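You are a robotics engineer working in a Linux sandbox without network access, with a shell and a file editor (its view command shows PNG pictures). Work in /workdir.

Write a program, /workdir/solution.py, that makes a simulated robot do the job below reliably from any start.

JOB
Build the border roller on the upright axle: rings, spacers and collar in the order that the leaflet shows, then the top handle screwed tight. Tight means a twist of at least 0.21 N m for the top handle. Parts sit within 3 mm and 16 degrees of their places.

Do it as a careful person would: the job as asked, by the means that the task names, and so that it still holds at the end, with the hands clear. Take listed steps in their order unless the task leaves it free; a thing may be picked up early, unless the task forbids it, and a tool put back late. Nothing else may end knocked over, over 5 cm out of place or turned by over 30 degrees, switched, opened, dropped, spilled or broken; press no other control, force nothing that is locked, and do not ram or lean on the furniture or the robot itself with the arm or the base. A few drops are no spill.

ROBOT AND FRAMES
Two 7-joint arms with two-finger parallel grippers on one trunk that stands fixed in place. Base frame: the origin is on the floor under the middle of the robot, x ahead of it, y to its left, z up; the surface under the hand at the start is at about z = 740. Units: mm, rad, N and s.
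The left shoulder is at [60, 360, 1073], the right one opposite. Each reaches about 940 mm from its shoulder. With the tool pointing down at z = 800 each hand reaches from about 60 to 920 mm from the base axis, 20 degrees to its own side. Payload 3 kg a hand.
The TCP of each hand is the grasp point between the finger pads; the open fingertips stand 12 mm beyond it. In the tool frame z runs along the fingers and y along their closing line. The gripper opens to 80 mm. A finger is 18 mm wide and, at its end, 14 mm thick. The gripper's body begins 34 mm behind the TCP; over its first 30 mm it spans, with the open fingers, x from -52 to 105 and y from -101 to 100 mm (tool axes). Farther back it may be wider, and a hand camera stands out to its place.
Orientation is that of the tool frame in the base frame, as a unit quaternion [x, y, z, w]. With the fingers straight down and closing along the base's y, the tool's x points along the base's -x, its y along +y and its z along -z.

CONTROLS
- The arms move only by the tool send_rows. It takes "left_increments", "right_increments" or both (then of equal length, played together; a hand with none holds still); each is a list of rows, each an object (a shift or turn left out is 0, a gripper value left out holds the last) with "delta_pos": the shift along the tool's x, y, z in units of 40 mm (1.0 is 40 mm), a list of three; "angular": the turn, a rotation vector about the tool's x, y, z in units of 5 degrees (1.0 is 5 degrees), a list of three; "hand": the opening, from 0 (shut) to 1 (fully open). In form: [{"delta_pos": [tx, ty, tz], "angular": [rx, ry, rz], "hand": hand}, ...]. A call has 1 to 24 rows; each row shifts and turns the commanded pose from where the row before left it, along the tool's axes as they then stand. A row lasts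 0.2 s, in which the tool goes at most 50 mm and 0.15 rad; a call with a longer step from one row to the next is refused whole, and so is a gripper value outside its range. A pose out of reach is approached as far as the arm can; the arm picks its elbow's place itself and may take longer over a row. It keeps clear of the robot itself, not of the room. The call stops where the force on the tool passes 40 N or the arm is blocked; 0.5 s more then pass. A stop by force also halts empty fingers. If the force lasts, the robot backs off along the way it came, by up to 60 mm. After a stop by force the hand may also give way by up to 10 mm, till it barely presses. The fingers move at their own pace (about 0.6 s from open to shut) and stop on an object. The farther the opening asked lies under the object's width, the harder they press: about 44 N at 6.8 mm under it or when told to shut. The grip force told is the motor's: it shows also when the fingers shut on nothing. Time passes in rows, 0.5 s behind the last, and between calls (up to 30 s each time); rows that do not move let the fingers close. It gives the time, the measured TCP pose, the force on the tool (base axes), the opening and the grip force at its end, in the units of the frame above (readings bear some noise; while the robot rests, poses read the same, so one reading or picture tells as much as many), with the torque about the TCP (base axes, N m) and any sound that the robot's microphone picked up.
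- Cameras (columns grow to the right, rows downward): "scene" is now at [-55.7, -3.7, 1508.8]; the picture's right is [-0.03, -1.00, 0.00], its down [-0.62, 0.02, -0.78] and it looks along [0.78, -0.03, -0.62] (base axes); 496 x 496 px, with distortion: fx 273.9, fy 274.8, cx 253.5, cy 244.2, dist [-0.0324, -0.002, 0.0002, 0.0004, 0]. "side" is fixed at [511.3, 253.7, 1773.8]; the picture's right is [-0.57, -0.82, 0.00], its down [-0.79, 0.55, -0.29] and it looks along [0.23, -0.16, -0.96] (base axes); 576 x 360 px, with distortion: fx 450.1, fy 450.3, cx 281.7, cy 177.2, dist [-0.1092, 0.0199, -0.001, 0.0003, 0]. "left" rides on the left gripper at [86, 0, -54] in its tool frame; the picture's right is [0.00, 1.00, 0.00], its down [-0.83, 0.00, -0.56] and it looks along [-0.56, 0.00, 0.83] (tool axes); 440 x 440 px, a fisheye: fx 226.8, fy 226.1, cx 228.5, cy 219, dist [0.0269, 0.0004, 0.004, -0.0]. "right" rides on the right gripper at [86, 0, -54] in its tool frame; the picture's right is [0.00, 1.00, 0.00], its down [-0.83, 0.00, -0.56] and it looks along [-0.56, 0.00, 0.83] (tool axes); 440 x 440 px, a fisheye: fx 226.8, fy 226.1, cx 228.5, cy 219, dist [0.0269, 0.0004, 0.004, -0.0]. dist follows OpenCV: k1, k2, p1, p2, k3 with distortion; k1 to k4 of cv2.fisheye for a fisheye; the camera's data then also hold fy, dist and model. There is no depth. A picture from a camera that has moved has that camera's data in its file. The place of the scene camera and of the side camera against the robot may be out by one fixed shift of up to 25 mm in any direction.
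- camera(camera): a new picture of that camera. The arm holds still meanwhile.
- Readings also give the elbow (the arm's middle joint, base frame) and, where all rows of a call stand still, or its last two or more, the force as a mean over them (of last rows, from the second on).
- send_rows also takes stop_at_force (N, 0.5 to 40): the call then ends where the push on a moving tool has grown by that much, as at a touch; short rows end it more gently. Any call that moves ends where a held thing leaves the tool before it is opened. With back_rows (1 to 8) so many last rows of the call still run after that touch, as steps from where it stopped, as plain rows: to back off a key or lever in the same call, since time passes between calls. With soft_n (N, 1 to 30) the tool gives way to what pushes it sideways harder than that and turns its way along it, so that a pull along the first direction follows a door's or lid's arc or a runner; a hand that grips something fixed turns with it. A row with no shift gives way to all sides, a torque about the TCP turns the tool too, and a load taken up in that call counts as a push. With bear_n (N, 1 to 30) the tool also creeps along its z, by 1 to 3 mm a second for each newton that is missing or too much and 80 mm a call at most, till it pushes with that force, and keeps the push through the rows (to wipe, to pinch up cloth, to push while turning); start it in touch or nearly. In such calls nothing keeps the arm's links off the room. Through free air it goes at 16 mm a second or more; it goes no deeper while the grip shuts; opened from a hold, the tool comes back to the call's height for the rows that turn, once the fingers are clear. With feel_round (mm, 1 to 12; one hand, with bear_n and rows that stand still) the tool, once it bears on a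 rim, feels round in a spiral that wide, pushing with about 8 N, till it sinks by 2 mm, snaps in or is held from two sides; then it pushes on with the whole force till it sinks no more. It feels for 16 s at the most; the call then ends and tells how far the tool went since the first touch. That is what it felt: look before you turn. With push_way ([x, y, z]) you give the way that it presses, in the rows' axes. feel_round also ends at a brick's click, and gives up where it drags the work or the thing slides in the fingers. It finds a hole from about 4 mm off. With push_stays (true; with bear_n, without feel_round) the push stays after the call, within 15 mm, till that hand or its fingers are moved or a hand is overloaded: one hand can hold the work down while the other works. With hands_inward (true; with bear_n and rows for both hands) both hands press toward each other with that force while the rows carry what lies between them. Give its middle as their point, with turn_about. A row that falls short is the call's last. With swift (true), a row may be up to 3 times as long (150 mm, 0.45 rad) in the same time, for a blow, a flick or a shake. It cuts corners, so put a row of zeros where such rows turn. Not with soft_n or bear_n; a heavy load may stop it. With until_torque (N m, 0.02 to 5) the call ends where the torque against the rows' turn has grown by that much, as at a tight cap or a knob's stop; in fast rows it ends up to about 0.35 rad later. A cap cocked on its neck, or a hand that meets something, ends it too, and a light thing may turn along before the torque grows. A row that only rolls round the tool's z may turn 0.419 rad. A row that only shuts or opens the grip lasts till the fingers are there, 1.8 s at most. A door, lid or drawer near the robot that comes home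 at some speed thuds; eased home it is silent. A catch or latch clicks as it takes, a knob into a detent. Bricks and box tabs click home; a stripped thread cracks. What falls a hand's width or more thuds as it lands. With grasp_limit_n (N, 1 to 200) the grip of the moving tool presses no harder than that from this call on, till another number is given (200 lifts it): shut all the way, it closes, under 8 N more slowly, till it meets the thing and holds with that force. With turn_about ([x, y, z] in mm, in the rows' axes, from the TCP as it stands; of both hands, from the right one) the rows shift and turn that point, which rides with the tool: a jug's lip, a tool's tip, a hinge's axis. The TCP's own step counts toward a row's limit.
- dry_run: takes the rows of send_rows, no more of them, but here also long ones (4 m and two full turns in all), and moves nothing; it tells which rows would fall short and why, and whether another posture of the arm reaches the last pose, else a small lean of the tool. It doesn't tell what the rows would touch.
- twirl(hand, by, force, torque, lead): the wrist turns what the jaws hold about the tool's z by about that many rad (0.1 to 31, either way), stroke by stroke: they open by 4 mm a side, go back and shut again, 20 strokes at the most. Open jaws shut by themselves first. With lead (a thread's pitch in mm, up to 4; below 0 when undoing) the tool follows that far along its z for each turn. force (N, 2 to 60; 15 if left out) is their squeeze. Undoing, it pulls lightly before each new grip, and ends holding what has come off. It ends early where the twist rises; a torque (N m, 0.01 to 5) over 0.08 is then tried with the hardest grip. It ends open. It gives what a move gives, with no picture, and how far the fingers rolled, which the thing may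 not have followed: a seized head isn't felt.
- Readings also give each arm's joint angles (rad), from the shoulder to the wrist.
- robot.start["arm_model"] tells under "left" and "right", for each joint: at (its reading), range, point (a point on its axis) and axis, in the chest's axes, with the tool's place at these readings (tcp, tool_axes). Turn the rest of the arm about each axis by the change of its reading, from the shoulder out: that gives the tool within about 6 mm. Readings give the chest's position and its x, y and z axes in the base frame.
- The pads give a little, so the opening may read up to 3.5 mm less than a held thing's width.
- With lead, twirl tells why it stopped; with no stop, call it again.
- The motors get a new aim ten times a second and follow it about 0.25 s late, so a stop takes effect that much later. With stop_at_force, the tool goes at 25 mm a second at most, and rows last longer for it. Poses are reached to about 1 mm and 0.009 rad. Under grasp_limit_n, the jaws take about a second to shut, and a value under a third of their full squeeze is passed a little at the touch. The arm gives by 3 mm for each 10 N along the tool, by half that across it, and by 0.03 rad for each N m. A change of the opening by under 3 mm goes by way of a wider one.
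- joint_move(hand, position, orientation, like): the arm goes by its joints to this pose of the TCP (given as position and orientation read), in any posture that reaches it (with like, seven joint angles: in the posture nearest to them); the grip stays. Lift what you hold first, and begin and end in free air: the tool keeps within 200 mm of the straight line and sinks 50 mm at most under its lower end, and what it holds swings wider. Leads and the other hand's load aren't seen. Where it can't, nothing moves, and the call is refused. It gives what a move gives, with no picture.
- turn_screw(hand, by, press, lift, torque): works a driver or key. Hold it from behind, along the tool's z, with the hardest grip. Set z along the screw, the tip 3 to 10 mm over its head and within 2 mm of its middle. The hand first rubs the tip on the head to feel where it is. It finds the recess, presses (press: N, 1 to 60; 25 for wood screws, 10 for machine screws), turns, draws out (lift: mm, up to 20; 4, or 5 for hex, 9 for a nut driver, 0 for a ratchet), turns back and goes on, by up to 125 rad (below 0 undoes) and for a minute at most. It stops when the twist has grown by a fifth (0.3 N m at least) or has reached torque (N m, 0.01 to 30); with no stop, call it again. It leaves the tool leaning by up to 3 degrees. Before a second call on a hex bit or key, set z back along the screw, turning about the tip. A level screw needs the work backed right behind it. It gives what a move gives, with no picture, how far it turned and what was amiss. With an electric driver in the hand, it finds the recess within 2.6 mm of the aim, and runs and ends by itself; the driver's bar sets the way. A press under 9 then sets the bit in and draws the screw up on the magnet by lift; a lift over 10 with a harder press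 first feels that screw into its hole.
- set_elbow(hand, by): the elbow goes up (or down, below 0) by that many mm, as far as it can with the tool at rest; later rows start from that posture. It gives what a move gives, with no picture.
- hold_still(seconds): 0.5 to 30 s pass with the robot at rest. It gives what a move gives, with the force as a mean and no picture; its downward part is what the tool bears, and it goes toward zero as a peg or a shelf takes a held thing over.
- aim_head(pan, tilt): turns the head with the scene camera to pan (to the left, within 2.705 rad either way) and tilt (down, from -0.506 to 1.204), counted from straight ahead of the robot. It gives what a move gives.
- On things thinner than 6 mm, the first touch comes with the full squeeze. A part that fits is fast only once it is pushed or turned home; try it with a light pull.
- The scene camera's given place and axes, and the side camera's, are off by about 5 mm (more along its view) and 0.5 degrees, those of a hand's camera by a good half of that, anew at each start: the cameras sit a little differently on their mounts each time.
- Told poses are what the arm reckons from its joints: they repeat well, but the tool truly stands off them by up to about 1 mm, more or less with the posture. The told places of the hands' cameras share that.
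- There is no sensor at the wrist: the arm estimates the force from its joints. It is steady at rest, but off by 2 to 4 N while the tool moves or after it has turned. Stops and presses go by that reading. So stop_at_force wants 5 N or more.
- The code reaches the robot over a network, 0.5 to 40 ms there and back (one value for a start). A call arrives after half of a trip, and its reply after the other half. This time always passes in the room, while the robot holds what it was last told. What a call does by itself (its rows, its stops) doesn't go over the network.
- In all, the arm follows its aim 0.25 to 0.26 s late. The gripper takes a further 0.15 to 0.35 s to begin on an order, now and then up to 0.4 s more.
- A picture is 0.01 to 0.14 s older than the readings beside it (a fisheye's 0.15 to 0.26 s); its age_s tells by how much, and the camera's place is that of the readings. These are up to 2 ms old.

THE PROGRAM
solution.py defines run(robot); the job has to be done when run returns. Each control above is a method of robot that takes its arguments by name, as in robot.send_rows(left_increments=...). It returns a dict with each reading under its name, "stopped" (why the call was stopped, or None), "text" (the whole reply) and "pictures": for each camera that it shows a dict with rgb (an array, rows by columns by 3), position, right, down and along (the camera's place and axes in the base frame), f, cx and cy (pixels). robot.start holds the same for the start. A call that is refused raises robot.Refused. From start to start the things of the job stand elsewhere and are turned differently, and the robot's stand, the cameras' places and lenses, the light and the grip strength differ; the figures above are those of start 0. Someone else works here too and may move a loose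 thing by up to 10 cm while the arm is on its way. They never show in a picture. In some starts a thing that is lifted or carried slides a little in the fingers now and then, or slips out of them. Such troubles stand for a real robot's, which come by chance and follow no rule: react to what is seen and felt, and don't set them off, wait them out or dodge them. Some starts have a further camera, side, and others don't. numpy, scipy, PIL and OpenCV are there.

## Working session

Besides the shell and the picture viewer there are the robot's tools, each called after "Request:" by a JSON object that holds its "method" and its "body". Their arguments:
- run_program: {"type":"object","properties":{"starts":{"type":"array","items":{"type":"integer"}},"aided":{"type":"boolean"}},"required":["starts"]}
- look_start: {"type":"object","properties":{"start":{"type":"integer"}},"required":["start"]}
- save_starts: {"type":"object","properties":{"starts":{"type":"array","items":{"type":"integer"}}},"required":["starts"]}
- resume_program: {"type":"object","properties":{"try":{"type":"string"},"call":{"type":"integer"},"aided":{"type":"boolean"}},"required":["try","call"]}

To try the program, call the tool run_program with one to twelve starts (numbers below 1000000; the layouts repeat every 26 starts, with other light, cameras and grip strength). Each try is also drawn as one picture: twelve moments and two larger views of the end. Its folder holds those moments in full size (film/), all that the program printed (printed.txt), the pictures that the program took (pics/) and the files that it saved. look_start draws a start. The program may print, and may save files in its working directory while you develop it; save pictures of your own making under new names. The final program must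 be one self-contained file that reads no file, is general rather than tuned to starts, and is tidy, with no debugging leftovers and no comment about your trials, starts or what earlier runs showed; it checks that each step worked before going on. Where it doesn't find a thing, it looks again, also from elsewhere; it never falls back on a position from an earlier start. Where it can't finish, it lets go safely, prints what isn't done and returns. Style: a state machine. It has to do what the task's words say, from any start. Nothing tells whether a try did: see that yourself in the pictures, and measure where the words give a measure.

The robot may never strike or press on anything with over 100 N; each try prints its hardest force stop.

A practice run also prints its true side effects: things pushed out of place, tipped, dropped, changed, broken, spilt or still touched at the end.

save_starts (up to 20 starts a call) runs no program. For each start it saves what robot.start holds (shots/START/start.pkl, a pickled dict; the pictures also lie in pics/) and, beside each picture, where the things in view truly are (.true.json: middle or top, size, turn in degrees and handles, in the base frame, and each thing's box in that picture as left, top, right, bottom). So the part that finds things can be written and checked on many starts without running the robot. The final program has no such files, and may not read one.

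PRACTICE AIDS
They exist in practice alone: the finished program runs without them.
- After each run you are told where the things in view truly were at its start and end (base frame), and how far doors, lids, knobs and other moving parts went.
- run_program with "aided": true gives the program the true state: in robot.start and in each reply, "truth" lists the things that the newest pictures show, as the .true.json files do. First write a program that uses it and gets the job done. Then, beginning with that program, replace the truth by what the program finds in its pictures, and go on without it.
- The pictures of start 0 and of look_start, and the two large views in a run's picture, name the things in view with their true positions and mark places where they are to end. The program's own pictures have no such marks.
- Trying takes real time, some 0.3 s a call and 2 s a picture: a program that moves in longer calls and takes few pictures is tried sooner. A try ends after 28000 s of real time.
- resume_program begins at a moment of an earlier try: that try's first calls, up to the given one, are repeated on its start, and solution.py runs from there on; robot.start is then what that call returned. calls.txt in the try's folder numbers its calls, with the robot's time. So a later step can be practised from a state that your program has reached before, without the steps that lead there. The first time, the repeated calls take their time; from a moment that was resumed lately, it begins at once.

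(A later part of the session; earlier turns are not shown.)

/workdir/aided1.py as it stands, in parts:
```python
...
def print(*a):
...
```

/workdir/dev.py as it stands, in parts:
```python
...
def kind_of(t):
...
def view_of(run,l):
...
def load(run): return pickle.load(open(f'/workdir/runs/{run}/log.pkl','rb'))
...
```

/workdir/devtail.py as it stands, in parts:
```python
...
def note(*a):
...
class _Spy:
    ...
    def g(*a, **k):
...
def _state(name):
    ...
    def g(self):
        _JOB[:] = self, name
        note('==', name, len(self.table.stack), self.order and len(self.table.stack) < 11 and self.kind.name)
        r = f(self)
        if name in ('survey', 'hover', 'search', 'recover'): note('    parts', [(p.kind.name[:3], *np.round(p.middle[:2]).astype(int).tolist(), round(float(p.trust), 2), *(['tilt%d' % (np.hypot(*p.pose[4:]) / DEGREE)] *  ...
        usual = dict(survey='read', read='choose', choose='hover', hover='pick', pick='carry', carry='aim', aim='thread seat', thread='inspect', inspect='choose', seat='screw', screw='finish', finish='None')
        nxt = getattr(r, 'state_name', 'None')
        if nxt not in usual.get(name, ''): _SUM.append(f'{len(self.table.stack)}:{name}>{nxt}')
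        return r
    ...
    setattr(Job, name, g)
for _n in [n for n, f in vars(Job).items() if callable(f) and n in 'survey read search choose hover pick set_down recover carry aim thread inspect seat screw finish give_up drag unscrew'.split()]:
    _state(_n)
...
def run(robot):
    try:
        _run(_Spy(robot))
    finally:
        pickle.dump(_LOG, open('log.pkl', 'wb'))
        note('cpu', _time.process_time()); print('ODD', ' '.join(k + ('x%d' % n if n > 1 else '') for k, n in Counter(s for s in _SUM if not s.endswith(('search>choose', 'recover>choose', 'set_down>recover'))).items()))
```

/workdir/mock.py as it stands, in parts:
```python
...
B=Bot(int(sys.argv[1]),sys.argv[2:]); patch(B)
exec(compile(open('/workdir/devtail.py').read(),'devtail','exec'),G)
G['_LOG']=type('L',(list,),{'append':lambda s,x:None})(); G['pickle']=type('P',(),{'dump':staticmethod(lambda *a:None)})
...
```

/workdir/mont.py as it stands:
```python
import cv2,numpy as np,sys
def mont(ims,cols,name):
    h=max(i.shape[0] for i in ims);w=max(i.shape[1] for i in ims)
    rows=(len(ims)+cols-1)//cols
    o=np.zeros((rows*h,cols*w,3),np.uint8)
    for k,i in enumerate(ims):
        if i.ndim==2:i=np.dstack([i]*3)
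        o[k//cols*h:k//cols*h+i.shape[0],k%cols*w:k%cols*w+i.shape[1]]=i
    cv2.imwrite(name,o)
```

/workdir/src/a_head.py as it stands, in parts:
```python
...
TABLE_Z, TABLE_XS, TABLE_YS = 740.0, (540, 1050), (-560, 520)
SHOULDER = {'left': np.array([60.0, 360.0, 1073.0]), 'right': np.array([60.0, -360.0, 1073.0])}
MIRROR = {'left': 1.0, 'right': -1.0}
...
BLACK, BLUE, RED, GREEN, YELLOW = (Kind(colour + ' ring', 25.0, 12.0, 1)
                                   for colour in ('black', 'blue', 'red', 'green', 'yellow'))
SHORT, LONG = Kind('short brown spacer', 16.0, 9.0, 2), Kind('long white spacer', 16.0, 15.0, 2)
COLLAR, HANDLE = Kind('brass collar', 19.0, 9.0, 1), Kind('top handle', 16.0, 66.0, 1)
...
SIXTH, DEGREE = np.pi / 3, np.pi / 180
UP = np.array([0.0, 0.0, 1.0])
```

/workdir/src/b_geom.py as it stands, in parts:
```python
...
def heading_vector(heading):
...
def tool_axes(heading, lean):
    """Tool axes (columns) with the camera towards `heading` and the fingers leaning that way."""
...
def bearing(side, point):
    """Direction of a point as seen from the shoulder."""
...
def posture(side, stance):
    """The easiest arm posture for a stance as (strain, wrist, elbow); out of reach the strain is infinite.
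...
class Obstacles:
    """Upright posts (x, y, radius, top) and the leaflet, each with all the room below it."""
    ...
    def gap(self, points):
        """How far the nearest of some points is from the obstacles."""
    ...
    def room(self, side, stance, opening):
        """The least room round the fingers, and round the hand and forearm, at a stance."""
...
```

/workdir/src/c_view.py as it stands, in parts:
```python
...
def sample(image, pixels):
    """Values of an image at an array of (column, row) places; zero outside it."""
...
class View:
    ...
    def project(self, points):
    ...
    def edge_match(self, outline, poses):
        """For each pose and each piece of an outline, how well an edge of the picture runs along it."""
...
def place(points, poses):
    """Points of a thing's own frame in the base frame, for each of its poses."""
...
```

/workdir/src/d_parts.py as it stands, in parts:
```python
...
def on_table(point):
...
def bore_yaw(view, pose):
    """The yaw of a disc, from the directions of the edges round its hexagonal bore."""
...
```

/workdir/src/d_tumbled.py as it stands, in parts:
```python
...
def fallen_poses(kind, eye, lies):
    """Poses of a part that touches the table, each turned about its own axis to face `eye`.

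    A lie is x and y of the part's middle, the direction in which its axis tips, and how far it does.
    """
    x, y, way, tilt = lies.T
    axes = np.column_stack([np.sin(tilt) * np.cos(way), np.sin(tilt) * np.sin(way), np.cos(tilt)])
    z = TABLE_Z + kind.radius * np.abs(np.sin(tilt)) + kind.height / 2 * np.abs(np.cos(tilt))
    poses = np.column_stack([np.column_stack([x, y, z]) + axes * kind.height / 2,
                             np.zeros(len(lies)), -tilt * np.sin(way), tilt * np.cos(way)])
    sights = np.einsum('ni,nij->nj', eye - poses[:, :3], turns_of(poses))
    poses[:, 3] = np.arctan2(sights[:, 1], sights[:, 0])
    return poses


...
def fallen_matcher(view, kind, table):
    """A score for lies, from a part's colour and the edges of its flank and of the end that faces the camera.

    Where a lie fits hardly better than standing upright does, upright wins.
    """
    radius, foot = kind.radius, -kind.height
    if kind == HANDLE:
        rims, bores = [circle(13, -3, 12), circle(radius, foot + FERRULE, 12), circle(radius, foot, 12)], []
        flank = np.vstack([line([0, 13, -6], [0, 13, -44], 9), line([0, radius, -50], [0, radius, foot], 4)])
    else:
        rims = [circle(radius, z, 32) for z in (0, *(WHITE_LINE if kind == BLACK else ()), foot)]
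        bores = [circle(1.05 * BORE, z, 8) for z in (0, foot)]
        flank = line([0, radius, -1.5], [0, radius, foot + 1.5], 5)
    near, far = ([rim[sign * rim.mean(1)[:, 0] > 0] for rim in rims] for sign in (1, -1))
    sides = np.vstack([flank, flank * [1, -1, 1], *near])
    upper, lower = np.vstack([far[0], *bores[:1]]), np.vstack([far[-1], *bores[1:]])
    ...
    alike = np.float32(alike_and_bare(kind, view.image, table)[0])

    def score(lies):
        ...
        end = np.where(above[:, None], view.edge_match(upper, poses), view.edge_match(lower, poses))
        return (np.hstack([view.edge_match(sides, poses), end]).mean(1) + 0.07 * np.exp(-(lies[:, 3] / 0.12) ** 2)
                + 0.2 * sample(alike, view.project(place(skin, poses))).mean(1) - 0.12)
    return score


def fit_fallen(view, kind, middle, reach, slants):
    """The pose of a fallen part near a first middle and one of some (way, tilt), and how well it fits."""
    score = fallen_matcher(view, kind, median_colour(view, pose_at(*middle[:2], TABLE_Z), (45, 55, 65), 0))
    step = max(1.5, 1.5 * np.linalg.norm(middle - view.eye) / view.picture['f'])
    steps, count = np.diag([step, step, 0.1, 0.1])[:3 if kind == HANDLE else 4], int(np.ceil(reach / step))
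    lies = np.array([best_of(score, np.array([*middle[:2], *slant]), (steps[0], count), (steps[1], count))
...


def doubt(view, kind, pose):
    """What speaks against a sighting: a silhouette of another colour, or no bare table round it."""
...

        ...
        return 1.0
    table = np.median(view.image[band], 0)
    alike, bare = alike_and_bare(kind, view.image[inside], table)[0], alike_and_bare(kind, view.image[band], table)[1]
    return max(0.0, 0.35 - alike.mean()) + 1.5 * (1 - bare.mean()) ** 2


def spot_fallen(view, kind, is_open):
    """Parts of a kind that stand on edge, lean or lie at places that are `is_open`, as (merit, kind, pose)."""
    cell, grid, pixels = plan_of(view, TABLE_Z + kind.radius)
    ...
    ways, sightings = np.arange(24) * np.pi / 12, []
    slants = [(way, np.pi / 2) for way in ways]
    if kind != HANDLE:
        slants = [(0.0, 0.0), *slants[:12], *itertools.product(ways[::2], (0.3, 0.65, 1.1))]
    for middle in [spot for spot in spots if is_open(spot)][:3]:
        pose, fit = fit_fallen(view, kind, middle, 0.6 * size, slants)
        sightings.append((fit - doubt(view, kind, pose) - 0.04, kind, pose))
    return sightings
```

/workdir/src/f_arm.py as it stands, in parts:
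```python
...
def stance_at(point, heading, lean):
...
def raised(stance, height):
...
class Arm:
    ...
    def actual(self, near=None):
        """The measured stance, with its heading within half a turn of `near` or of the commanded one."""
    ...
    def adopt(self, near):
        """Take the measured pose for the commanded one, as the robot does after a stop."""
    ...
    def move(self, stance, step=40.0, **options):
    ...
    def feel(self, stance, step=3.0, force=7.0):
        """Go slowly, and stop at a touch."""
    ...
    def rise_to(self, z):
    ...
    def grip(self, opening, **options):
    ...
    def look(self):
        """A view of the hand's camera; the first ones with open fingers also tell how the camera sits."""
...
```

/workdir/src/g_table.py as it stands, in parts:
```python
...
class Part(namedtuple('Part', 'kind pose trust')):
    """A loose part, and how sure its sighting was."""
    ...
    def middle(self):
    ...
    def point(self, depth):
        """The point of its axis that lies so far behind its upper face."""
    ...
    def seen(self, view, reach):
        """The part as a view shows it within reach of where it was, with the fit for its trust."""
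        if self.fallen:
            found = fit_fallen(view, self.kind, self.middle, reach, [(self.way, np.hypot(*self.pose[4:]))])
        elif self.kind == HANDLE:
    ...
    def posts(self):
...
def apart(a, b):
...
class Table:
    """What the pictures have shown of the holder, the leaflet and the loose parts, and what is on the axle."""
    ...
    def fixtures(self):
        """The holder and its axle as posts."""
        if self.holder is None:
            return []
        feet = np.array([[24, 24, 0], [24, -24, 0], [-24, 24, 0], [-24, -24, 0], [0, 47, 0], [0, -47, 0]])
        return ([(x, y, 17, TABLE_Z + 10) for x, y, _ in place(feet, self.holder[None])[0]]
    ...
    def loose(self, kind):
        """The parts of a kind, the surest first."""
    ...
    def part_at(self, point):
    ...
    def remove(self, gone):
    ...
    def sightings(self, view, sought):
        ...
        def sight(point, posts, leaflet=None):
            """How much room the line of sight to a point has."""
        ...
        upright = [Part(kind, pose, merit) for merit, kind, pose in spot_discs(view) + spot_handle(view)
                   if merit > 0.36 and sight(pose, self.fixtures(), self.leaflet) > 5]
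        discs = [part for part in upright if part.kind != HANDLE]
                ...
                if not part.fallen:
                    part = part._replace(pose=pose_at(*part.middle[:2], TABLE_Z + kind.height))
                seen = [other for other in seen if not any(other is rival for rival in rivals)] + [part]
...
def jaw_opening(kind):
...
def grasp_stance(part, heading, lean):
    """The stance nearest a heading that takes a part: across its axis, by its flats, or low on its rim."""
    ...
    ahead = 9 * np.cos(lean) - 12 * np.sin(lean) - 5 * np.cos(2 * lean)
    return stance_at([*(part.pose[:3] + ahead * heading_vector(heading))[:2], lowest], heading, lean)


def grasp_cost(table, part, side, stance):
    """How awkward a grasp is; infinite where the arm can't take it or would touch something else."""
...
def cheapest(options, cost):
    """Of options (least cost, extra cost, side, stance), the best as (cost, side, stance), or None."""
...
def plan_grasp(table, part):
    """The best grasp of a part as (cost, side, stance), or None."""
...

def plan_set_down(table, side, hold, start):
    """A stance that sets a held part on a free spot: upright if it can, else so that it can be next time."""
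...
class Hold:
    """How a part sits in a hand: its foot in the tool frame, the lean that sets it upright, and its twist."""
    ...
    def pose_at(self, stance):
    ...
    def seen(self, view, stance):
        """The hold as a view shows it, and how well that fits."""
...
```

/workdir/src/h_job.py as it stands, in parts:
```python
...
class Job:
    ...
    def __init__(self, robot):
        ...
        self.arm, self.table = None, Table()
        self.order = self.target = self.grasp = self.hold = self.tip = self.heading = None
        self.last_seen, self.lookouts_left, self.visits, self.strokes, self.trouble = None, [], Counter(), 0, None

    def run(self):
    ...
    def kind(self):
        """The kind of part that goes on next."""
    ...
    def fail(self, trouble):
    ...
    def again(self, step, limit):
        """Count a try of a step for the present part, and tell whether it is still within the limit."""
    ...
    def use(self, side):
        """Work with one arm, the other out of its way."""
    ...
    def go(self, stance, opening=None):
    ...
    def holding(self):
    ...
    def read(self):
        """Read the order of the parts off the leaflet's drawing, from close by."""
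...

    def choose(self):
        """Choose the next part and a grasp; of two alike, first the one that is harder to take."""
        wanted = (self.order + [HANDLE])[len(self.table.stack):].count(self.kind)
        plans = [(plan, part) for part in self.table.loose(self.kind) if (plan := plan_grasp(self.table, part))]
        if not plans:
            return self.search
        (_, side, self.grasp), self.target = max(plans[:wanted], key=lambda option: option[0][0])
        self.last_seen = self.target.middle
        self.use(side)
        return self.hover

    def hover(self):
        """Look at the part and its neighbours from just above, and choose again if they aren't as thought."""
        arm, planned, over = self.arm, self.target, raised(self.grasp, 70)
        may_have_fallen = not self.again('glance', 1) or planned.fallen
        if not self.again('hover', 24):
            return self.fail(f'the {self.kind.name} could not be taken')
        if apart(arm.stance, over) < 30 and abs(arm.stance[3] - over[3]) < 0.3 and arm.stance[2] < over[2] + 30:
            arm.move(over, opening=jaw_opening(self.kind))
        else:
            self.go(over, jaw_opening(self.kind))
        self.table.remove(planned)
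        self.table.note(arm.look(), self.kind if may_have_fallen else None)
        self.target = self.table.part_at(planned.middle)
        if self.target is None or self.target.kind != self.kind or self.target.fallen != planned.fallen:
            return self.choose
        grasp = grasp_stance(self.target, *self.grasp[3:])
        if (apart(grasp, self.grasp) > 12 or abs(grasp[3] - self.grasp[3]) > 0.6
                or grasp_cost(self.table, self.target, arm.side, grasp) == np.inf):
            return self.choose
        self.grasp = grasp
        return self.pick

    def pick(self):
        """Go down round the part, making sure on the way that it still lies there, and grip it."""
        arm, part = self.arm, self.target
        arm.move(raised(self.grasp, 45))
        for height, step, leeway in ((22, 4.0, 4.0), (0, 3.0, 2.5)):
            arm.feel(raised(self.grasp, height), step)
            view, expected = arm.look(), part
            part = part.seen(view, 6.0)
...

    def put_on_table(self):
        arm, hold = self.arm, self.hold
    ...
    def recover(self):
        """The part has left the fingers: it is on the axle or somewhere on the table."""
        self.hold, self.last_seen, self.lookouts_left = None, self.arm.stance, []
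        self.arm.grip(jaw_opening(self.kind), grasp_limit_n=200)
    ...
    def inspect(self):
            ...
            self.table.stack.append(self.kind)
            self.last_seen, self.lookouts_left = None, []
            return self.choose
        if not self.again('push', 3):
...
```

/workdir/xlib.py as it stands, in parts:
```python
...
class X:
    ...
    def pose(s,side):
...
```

View /workdir/v/a.png

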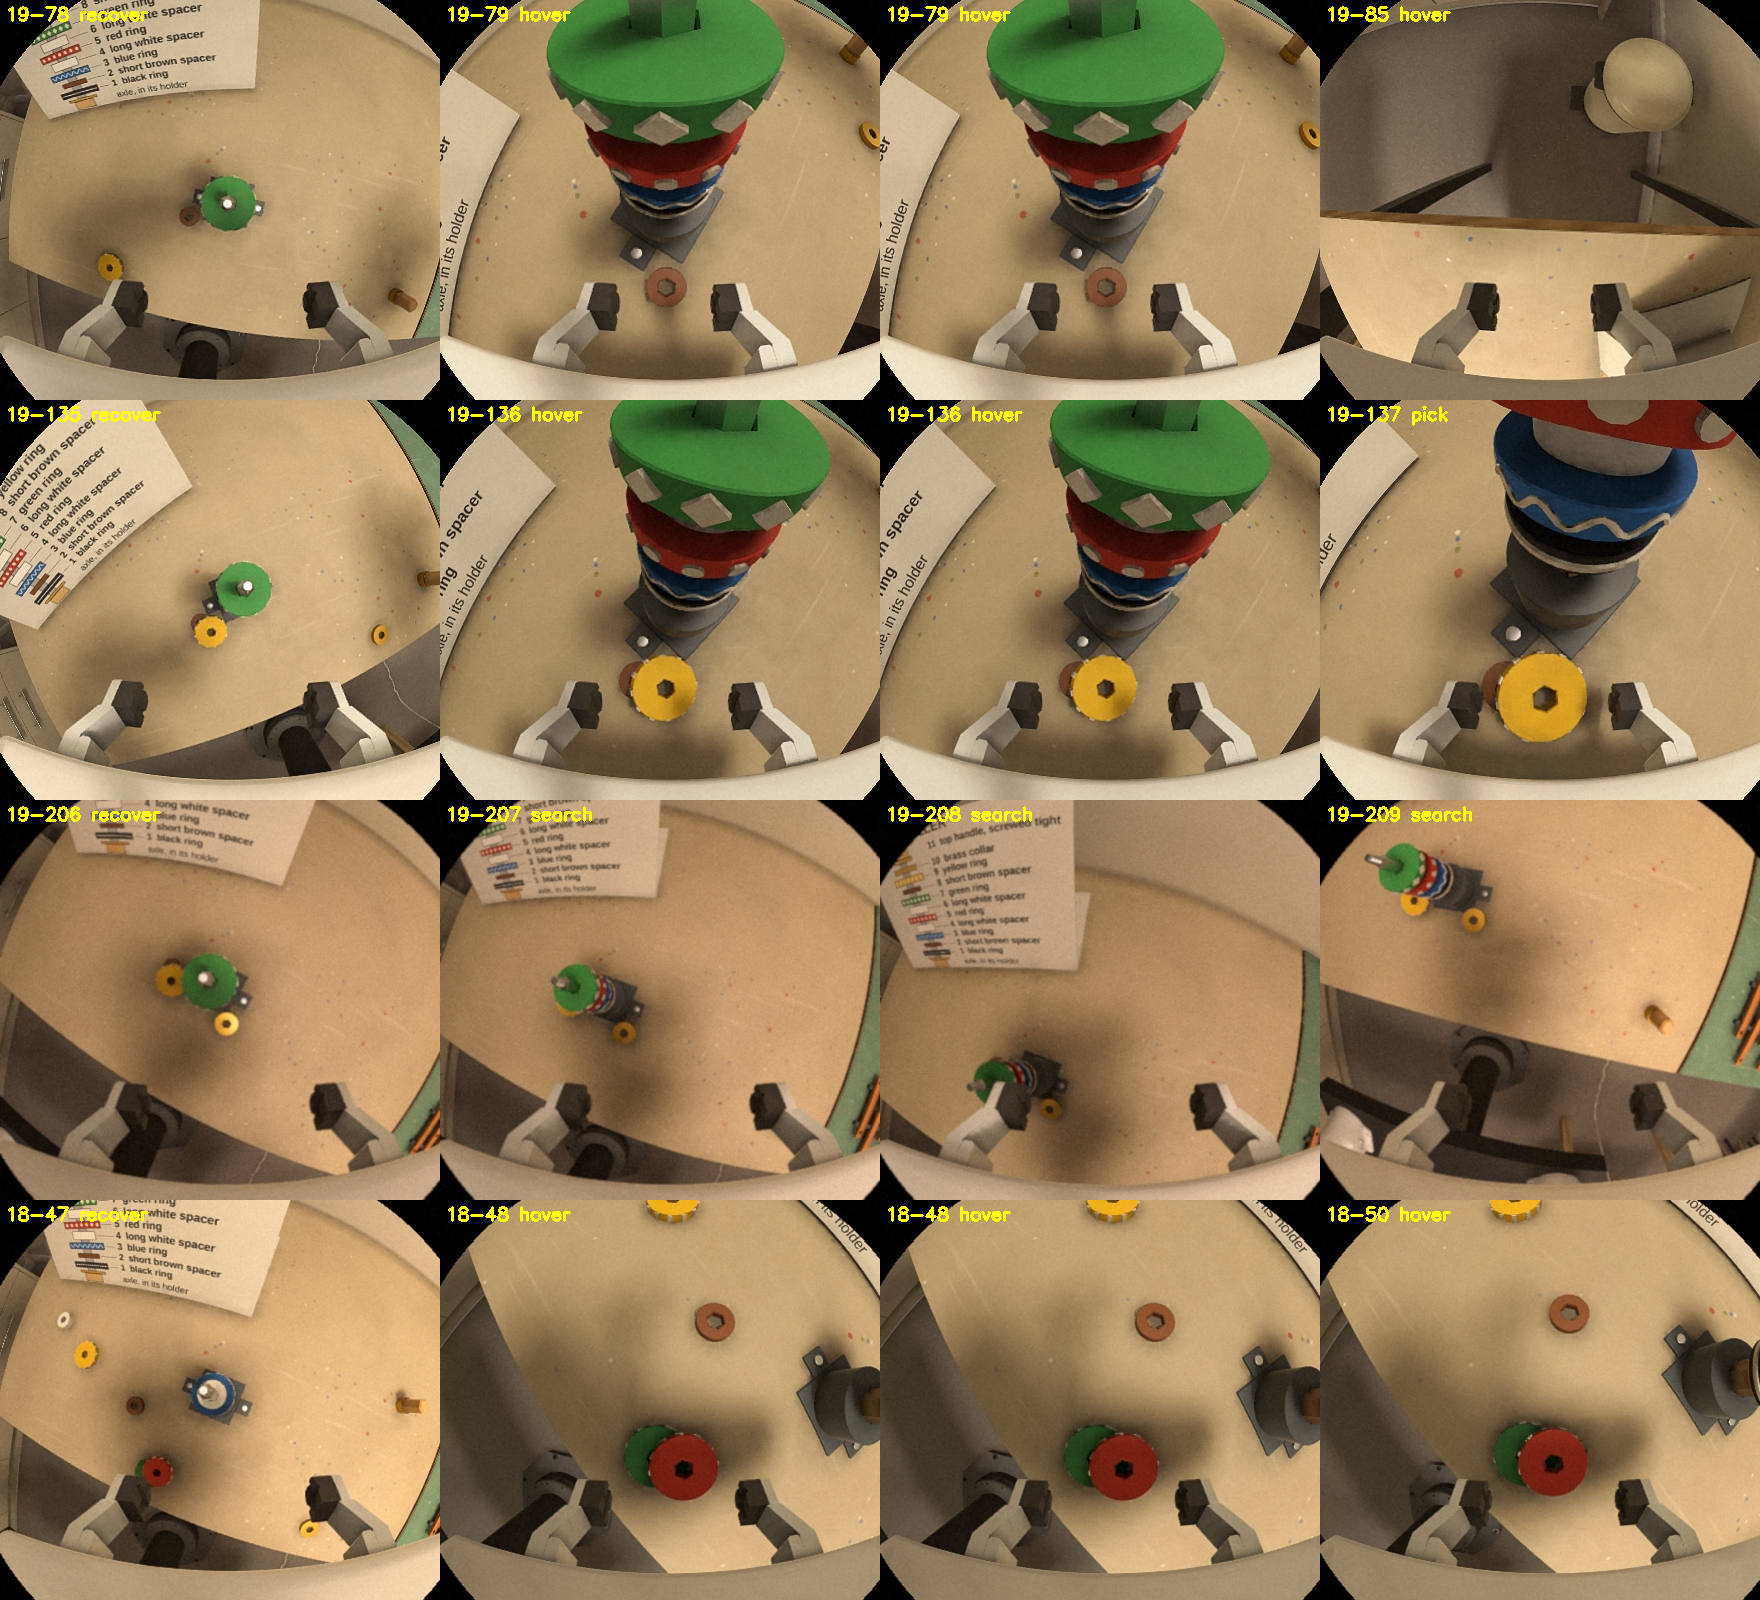

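```bash
cd /workdir && python - <<'E'
s=open('src/d_tumbled.py').read()
def rep(a,b):
    global s
    assert a in s,a
    s=s.replace(a,b)
rep('''    """Poses of a part that touches the table, each turned about its own axis to face `eye`.

    A lie is x and y of the part's middle, the direction in which its axis tips, and how far it does.
    """
    x, y, way, tilt = lies.T''','''    """Poses of a part for some lies, each turned about its own axis to face `eye`.

    A lie is x and y of the part's middle, the direction in which its axis tips, how far it does,
    and the height of the part's lowest point over the table.
    """
    x, y, way, tilt, lift = lies.T''')
rep("z = TABLE_Z + kind.radius *","z = TABLE_Z + lift + kind.radius *")
rep("    Where a lie fits hardly better than standing upright does, upright wins.\n","    Where a lie fits hardly better than resting upright on the table does, that wins.\n")
rep('''        return (np.hstack([view.edge_match(sides, poses), end]).mean(1) + 0.07 * np.exp(-(lies[:, 3] / 0.12) ** 2)
                + 0.2 * sample(alike, view.project(place(skin, poses))).mean(1) - 0.12)
''','''        edges = np.hstack([view.edge_match(sides, poses), end]).mean(1)
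        colour = sample(alike, view.project(place(skin, poses))).mean(1)
        return edges + 0.2 * (colour - 0.6) + 0.07 * np.exp(-(lies[:, 3] / 0.12) ** 2 - (lies[:, 4] / 3) ** 2)
''')
rep('''one of some (way, tilt), and how well''','''one of some (way, tilt, lift), and how well''')
rep("np.diag([step, step, 0.1, 0.1])[:3 if kind == HANDLE else 4]","np.diag([step, step, 0.1, 0.1, 0.0])[:3 if kind == HANDLE else 4]")
rep('''    slants = [(way, np.pi / 2) for way in ways]
    if kind != HANDLE:
        slants = [(0.0, 0.0), *slants[:12], *itertools.product(ways[::2], (0.3, 0.65, 1.1))]
''','''    slants = [(way, np.pi / 2, 0.0) for way in ways]
    if kind != HANDLE:
        slants[12:] = [*itertools.product(ways[::2], (0.3, 0.65, 1.1), [0.0]), *((0.0, 0.0, z) for z in (0, 9, 12, 15))]
''')
rep("    table = np.median(view.image[band], 0)\n","    table = np.percentile(view.image[band], 65, axis=0)\n")
rep("fit - doubt(view, kind, pose) - 0.04, kind, pose","fit - doubt(view, kind, pose) + (0.1 if kind == HANDLE else -0.04), kind, pose")
rep('"""Parts of a kind that stand on edge, lean or lie at places that are `is_open`, as (merit, kind, pose)."""','"""Parts of a kind, however they have come to rest, at places that are `is_open`; as (merit, kind, pose)."""')
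open('src/d_tumbled.py','w').write(s)

s=open('src/g_table.py').read()
rep("[(self.way, np.hypot(*self.pose[4:]))]","[(self.way, np.hypot(*self.pose[4:]), 0.0)]")
rep("part = part._replace(pose=pose_at(*part.middle[:2], TABLE_Z + kind.height))","part = part._replace(pose=pose_at(*pose[:3]))")
rep("if merit > 0.36 and sight(pose","if merit > 0.36 and on_table(pose) and sight(pose")
rep('''    return stance_at([*(part.pose[:3] + ahead * heading_vector(heading))[:2], lowest], heading, lean)
''','''    return stance_at(part.point(part.kind.height) + ahead * heading_vector(heading) + (lowest - TABLE_Z) * UP, heading, lean)
''')
rep('''def plan_set_down(''','''def plan_drag(table, part):
    """How shut fingertips can pull a part to a freer place, as (cost, side, stance where they press, pull), or None."""
    obstacles, options = table.obstacles(part), []
    top = np.array([*part.middle[:2], max(post[3] for post in part.posts())])

    def freedom(pull):
        way = np.array([*top[:2], TABLE_Z]) + np.linspace(0.2, 1, 5)[:, None] * pull
        reach = min(apart(way[-1], shoulder) for shoulder in SHOULDER.values())
        return sum(min(obstacles.gap(point[None]), 70) for point in way) - 8 * max(abs(reach - 740) - 70, 0)

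    def cost(side, stance):
        stances = [(raised(stance, 70), jaw_opening(part.kind))] + [(stance + k * pull, 0) for k in (0, 0.5, 1)]
        fingers, hand = np.min([obstacles.room(side, *each) for each in stances], 0)
        return posture(side, stance)[0] + 3 * np.exp((4 - min(fingers, hand)) / 6) if min(fingers, hand) > 3 else np.inf

    pull = np.append(max((55 * heading_vector(k * np.pi / 12) for k in range(24)), key=freedom), [0, 0])
    for side, twist, lean, inset in itertools.product(SHOULDER, np.arange(-60, 200, 15) * DEGREE,
                                                      np.arange(15, 61, 10) * DEGREE, (0, 1 - part.fallen)):
        heading = bearing(side, top) + MIRROR[side] * twist
        press = top - inset * (part.kind.radius - 6) * heading_vector(heading)
        stance = stance_at(press - tool_axes(heading, lean) @ [-9, 0, 12], heading, lean)
        extra = 2 * inset + 2 * (twist > 2)
        options.append((max(posture(side, stance)[0], posture(side, stance + pull)[0]) + extra, extra, side, stance))
    plan = cheapest(options, cost)
    return plan and (*plan, pull)


def plan_set_down(''')
rep('''        """The holder and its axle as posts."""
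        if self.holder is None:
            return []
''','''        """The holder and its axle as posts."""
        if self.holder is None:
            return []
''')
open('src/g_table.py','w').write(s)

s=open('src/h_job.py').read()
def swap(start,end,new):
    global s
    a=s.index(start); b=s.index(end,a); s=s[:a]+new+s[b:]
rep("""        self.order = self.target = self.grasp = self.hold = self.tip = self.heading = None
        self.last_seen, self.lookouts_left, self.visits, self.strokes, self.trouble = None, [], Counter(), 0, None
""","""        self.order = self.target = self.grasp = self.pull = self.hold = self.tip = self.heading = None
        self.last_seen, self.lookouts_left, self.misses, self.strokes = None, [], 0, 0
        self.visits, self.trouble = Counter(), None
""")
swap("    def choose(self):","    def put_on_table(self):",'''    def choose(self):
        """Choose the next part and a grasp; of two alike, first the one that is harder to take."""
        table, parts = self.table, self.table.loose(self.kind)
        wanted = (self.order + [HANDLE])[len(table.stack):].count(self.kind)
        grasps = [(plan, part) for part in parts if (plan := plan_grasp(table, part))]
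        if not grasps or self.misses >= 2:
            drags = [(plan, part) for part in parts if (plan := plan_drag(table, part))]
            if drags and self.again('drag', 12):
                (_, side, self.grasp, self.pull), self.target = drags[0]
                self.use(side)
                return self.drag
        if not grasps:
            return self.search
        if not self.again('grasp', 20):
            return self.fail(f'the {self.kind.name} could not be taken')
        (_, side, self.grasp), self.target = max(grasps[:wanted], key=lambda option: option[0][0])
        self.use(side)
        return self.hover

    def look_closely(self, however_it_lies):
        """Look at the target and its neighbours from just above; the part as it shows there, or None."""
        arm, over = self.arm, raised(self.grasp, 70)
        if apart(arm.stance, over) < 30 and np.abs(arm.stance - over)[3:].max() < 0.3 and arm.stance[2] < over[2] + 30:
            arm.move(over, opening=jaw_opening(self.kind))
        else:
            self.go(over, jaw_opening(self.kind))
        self.last_seen = self.target.middle
        self.table.remove(self.target)
        self.table.note(arm.look(), self.kind if however_it_lies else None)
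        part = self.table.part_at(self.target.middle)
        return part if part and part.kind == self.kind and part.fallen == self.target.fallen else None

    def hover(self):
        """Make sure from close by that the part lies as thought, and that the grasp has room."""
        self.target = self.look_closely(not self.again('glance', 1) or self.target.fallen)
        if self.target is None:
            return self.choose
        planned, self.grasp = self.grasp, grasp_stance(self.target, *self.grasp[3:])
        if apart(self.grasp, planned) > 12 or abs(self.grasp[3] - planned[3]) > 0.6:
            return self.choose
        return self.pick if grasp_cost(self.table, self.target, self.arm.side, self.grasp) < np.inf else self.choose

    def drag(self):
        """Pull a part that can't be taken where it lies to a freer place, under the tips of the shut fingers."""
        arm, part = self.arm, self.look_closely(True)
        if part is None or apart(part.middle, self.target.middle) > 3:
            return self.choose
        arm.grip(0)
        arm.move(raised(self.grasp, 25), 20.0)
        arm.feel(raised(self.grasp, -6), 2.0, 5.0)
        arm.move(arm.stance + self.pull, 5.0, touching=True, bear_n=7, push_way=(-UP @ arm.axes).tolist())
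        arm.adopt(arm.stance[3])
        arm.rise_to(self.grasp[2] + 70)
        self.table.remove(part)
        return self.recover

    def pick(self):
        """Go down round the part, making sure on the way that it still lies there, and grip it."""
        arm, part = self.arm, self.target
        arm.move(raised(self.grasp, 45))
        for height, step, leeway in ((22, 4.0, 4.0), (0, 3.0, 2.5)):
            arm.feel(raised(self.grasp, height), step)
            if arm.actual()[2] > self.grasp[2] + height + 2.5:
                return self.back_off
            if height or not part.fallen:
                view, expected = arm.look(), part
                part = part.seen(view, 6.0)
                if part.trust < 0.36 - 0.1 * part.fallen or apart(part.middle, expected.middle) > leeway + 2 * part.fallen:
                    return self.back_off
                self.grasp = grasp_stance(part, *self.grasp[3:])
        if self.kind != HANDLE:
            part.pose[3] = bore_yaw(view, part.pose)
        arm.grip(0)
        if not self.holding():
            arm.grip(jaw_opening(self.kind))
            return self.back_off
        self.hold = Hold(self.kind, part.pose, arm.actual())
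        self.hold.foot[1] = 0.0
        self.table.remove(self.target)
        return self.set_down if self.target.fallen else self.carry

    def back_off(self):
        """The part wasn't as it had looked: go back up and look again."""
        self.misses += 1
        self.arm.rise_to(self.grasp[2] + 70)
        self.look_closely(True)
        return self.choose

''')
rep("self.hold, self.last_seen, self.lookouts_left = None, self.arm.stance, []","self.hold, self.last_seen, self.lookouts_left, self.misses = None, self.arm.stance, [], 0")
rep("self.last_seen, self.lookouts_left = None, []\n","self.last_seen, self.lookouts_left, self.misses = None, [], 0\n")
rep('"""The part has left the fingers: it is on the axle or somewhere on the table."""','"""The part has left the fingers: look for it on the axle and on the table."""')
open('src/h_job.py','w').write(s)
s=open('devtail.py').read()
rep("give_up drag unscrew","give_up drag back_off unscrew")
rep("if name in ('survey', 'hover', 'search', 'recover')","if name in ('survey', 'hover', 'search', 'recover', 'drag', 'back_off')")
rep("('search>choose', 'recover>choose', 'set_down>recover')","('search>choose', 'recover>choose', 'set_down>recover', 'back_off>choose', 'choose>drag')")
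open('devtail.py','w').write(s)
E
cat > t33.py <<'E'
from dev import *
def table(run,l):
    T=Table(); T.holder=pose_at(777,10,740,0); T.stack=[BLACK,SHORT,BLUE,LONG,RED,LONG,GREEN,SHORT,YELLOW,COLLAR][:l[5][1]]; return T
for run,k,idx in (('018_start17',HANDLE,(59,60,62)),('018_start2',HANDLE,(143,144,145,172)),('018_start18',RED,(47,48,50)),('018_start19',YELLOW,(135,136)),('018_start19',COLLAR,(206,207)),('018_start19',SHORT,(78,79))):
    for i in idx:
        l=load(run)[i]; v=view_of(run,l); T=table(run,l); T.note(v,k); c=np.array([t['centre'] for t in l[4] if kind_of(t)==k and t['centre'][2]<790][0])
        for p in T.loose(k):
            t0=time.time(); g=plan_grasp(T,p); d=plan_drag(T,p)
            print(run[9:],i,k.name[:5],(p.middle-c).round(1),'tilt %.0f trust %.2f'%(np.hypot(*p.pose[4:])/DEGREE,p.trust),'grasp',g and (round(g[0],1),g[1],g[2][2].round()),'drag',d and (round(d[0],1),d[1],(d[2][3:]/DEGREE).round(),d[3][:2].round()),'%.1fs'%(time.time()-t0))
T=table(run,l)
for k in (RED,SHORT):
    print(k.name)
    for x in range(960,690,-15):
        row=''
        for y in range(100,-100,-15):
            p=Part(k,pose_at(x,y,740+k.height),1)
            if Obstacles(T.fixtures(),None).gap(np.array([[x,y,742.]]))<k.radius-14: row+=' #'; continue
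            T.parts=[p]; pl=plan_drag(T,p); row+=' .' if pl is None else ' %x'%min(15,int(pl[0]))
        print(x,row)
E
python t33.py
```

```text
17 59 top h [-0.9 -0.4  2. ] tilt 90 trust 0.47 grasp (np.float64(2.1), 'right', np.float64(757.0)) drag (np.float64(0.0), 'right', array([-95.,  15.]), array([53., 14.])) 0.1s
17 60 top h [ 1.6 -0.7  2. ] tilt 90 trust 0.26 grasp (np.float64(2.1), 'right', np.float64(757.0)) drag (np.float64(0.0), 'right', array([-95.,  15.]), array([53., 14.])) 0.1s
17 62 top h [-1.1 -0.3  2. ] tilt 90 trust 0.48 grasp (np.float64(2.1), 'right', np.float64(757.0)) drag (np.float64(0.0), 'right', array([-95.,  15.]), array([53., 14.])) 0.1s
2 143 top h [6.1 9.  2. ] tilt 90 trust 0.27 grasp None drag (np.float64(0.0), 'left', array([12., 45.]), array([-28., -48.])) 0.3s
2 143 top h [229.8 369.5   2. ] tilt 90 trust 0.15 grasp None drag (np.float64(0.8), 'left', array([-5., 45.]), array([-55.,   0.])) 0.1s
2 144 top h [2.2 1.1 2. ] tilt 90 trust 0.28 grasp (np.float64(10.6), 'right', np.float64(757.0)) drag (np.float64(0.0), 'right', array([ 8., 25.]), array([-14., -53.])) 0.3s
2 145 top h [0.1 1.7 2. ] tilt 90 trust 0.35 grasp None drag (np.float64(0.0), 'left', array([11., 35.]), array([-14., -53.])) 0.3s
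2 172 top h [-0.3 -0.7  2. ] tilt 90 trust 0.37 grasp (np.float64(10.0), 'right', np.float64(757.0)) drag (np.float64(0.0), 'right', array([ 8., 25.]), array([-14., -53.])) 0.2s
18 47 red r [ -6.3   4.  -12. ] tilt 0 trust 0.36 grasp (np.float64(0.0), 'left', np.float64(757.0)) drag (np.float64(0.0), 'right', array([-38.,  25.]), array([ 14., -53.])) 0.3s
18 47 red r [397.8 361.7   5.6] tilt 53 trust 0.17 grasp None drag None 0.1s
18 50 red r [-0.7 -2.2 -3. ] tilt 0 trust 0.30 grasp (np.float64(0.0), 'left', np.float64(766.0)) drag (np.float64(0.0), 'left', array([46., 25.]), array([ 14., -53.])) 0.3s
19 135 yello [-1. -1. -7.] tilt 0 trust 0.50 grasp (np.float64(4.3), 'left', np.float64(757.0)) drag (np.float64(0.9), 'right', array([-12.,  45.]), array([-39.,  39.])) 0.7s
19 136 yello [-1.6 -0.8 -7. ] tilt 0 trust 0.52 grasp (np.float64(4.1), 'left', np.float64(757.0)) drag (np.float64(0.8), 'right', array([-12.,  45.]), array([-39.,  39.])) 0.7s
19 206 brass [-1.4 -0.5 -2.5] tilt 0 trust 0.50 grasp None drag (np.float64(2.0), 'left', array([30., 55.]), array([-39., -39.])) 0.9s
19 207 brass [-1.4  0.2 -2.5] tilt 0 trust 0.42 grasp None drag (np.float64(2.0), 'left', array([30., 55.]), array([-39., -39.])) 0.8s
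19 78 short [0.3 0.2 1.1] tilt 0 trust 0.37 grasp None drag (np.float64(1.9), 'right', array([-13.,  45.]), array([-39.,  39.])) 0.8s
19 78 short [220.3 279.1  11.7] tilt 55 trust 0.31 grasp None drag (np.float64(3.1), 'left', array([-1., 55.]), array([-55.,   0.])) 0.1s
19 79 short [-0.2 -1.5  0.5] tilt 0 trust 0.46 grasp None drag (np.float64(2.1), 'right', array([-28.,  55.]), array([-39.,  39.])) 0.8s
red ring
960  . . . . . . . . . . . . . .
945  . . . . . . . . . . . . . .
930  7 . . . . . . . . . . . . 5
915  6 . . . . . . . . . . . 6 4
900  6 . . . . . . . . . . . 6 3
885  7 . . . . . . . . . . . . 3
870  7 . . . . . . . . . . . 7 3
855  6 8 . . . . . . . . . 9 5 3
840  3 5 7 . . . . . . . 7 4 3 2
825  3 4 6 . # # # # # . 5 3 2 1
810  1 2 6 # # # # # # # 6 2 1 0
795  0 3 # # # # # # # # # 3 0 0
780  0 3 # # # # # # # # # 2 0 0
765  0 1 # # # # # # # # # 1 0 0
750  0 0 1 # # # # # # # 1 0 0 0
735  0 0 1 # # # # # # # 1 0 0 0
720  0 0 0 1 1 1 1 1 1 1 0 0 0 0
705  0 0 0 0 0 0 0 1 0 0 0 0 0 0
short brown spacer
960  . . . . . . . . . . . . . .
945  . . . . . . . . . . . . . .
930  . . . . . . . . . . . . . .
915  9 . . . . . . . . . . . 9 5
900  . . . . . . . . . . . . . 3
885  . . . . . . . . . . . . . 3
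870  8 . . . . . . . . . . . 9 3
855  5 . . . . . . . . . . . 7 4
840  3 . . . . . . . . . a 7 5 2
825  3 5 7 . . . . . . . 8 4 3 1
810  1 2 . . # # # # # . 8 2 1 1
795  0 4 . # # # # # # # . 4 0 0
780  1 4 # # # # # # # # # 4 1 0
765  0 2 # # # # # # # # # 2 0 0
750  0 1 2 4 # # # # # 4 2 0 0 0
735  0 0 1 2 # 4 4 4 # 2 1 0 0 0
720  0 0 0 1 2 1 1 2 2 1 0 0 0 0
705  0 0 0 0 0 0 0 0 0 0 0 0 0 0
```

```bash
cd /workdir && ls && wc -l src/*.py && cat build.sh
```

```text
__pycache__
aided1.py
an1.py
build.sh
cam.py
dev.py
devtail.py
e1.py
e2.py
e3.py
e4.py
e5.py
e6.py
e7.py
mock.py
mont.py
pics
runs
shots
show.py
solution.py
src
start0
summ.py
t1.py
t10.py
t11.py
t12.py
t13.py
t14.py
t15.py
t16.py
t17.py
t18.py
t19.py
t2.py
t20.py
t21.py
t22.py
t23.py
t24.py
t25.py
t26.py
t27.py
t28.py
t29.py
t3.py
t30.py
t31.py
t32.py
t33.py
t4.py
t5.py
t6.py
t7.py
t8.py
t9.py
tplan.py
v
xlib.py
   34 src/a_head.py
  119 src/b_geom.py
  143 src/c_view.py
  251 src/d_parts.py
  101 src/d_tumbled.py
   73 src/e_leaflet.py
  120 src/f_arm.py
  278 src/g_table.py
  414 src/h_job.py
 1533 total
#!/bin/sh
cd /workdir && cat src/*.py $1 > solution.py && python -m py_compile solution.py && wc -l solution.py
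```

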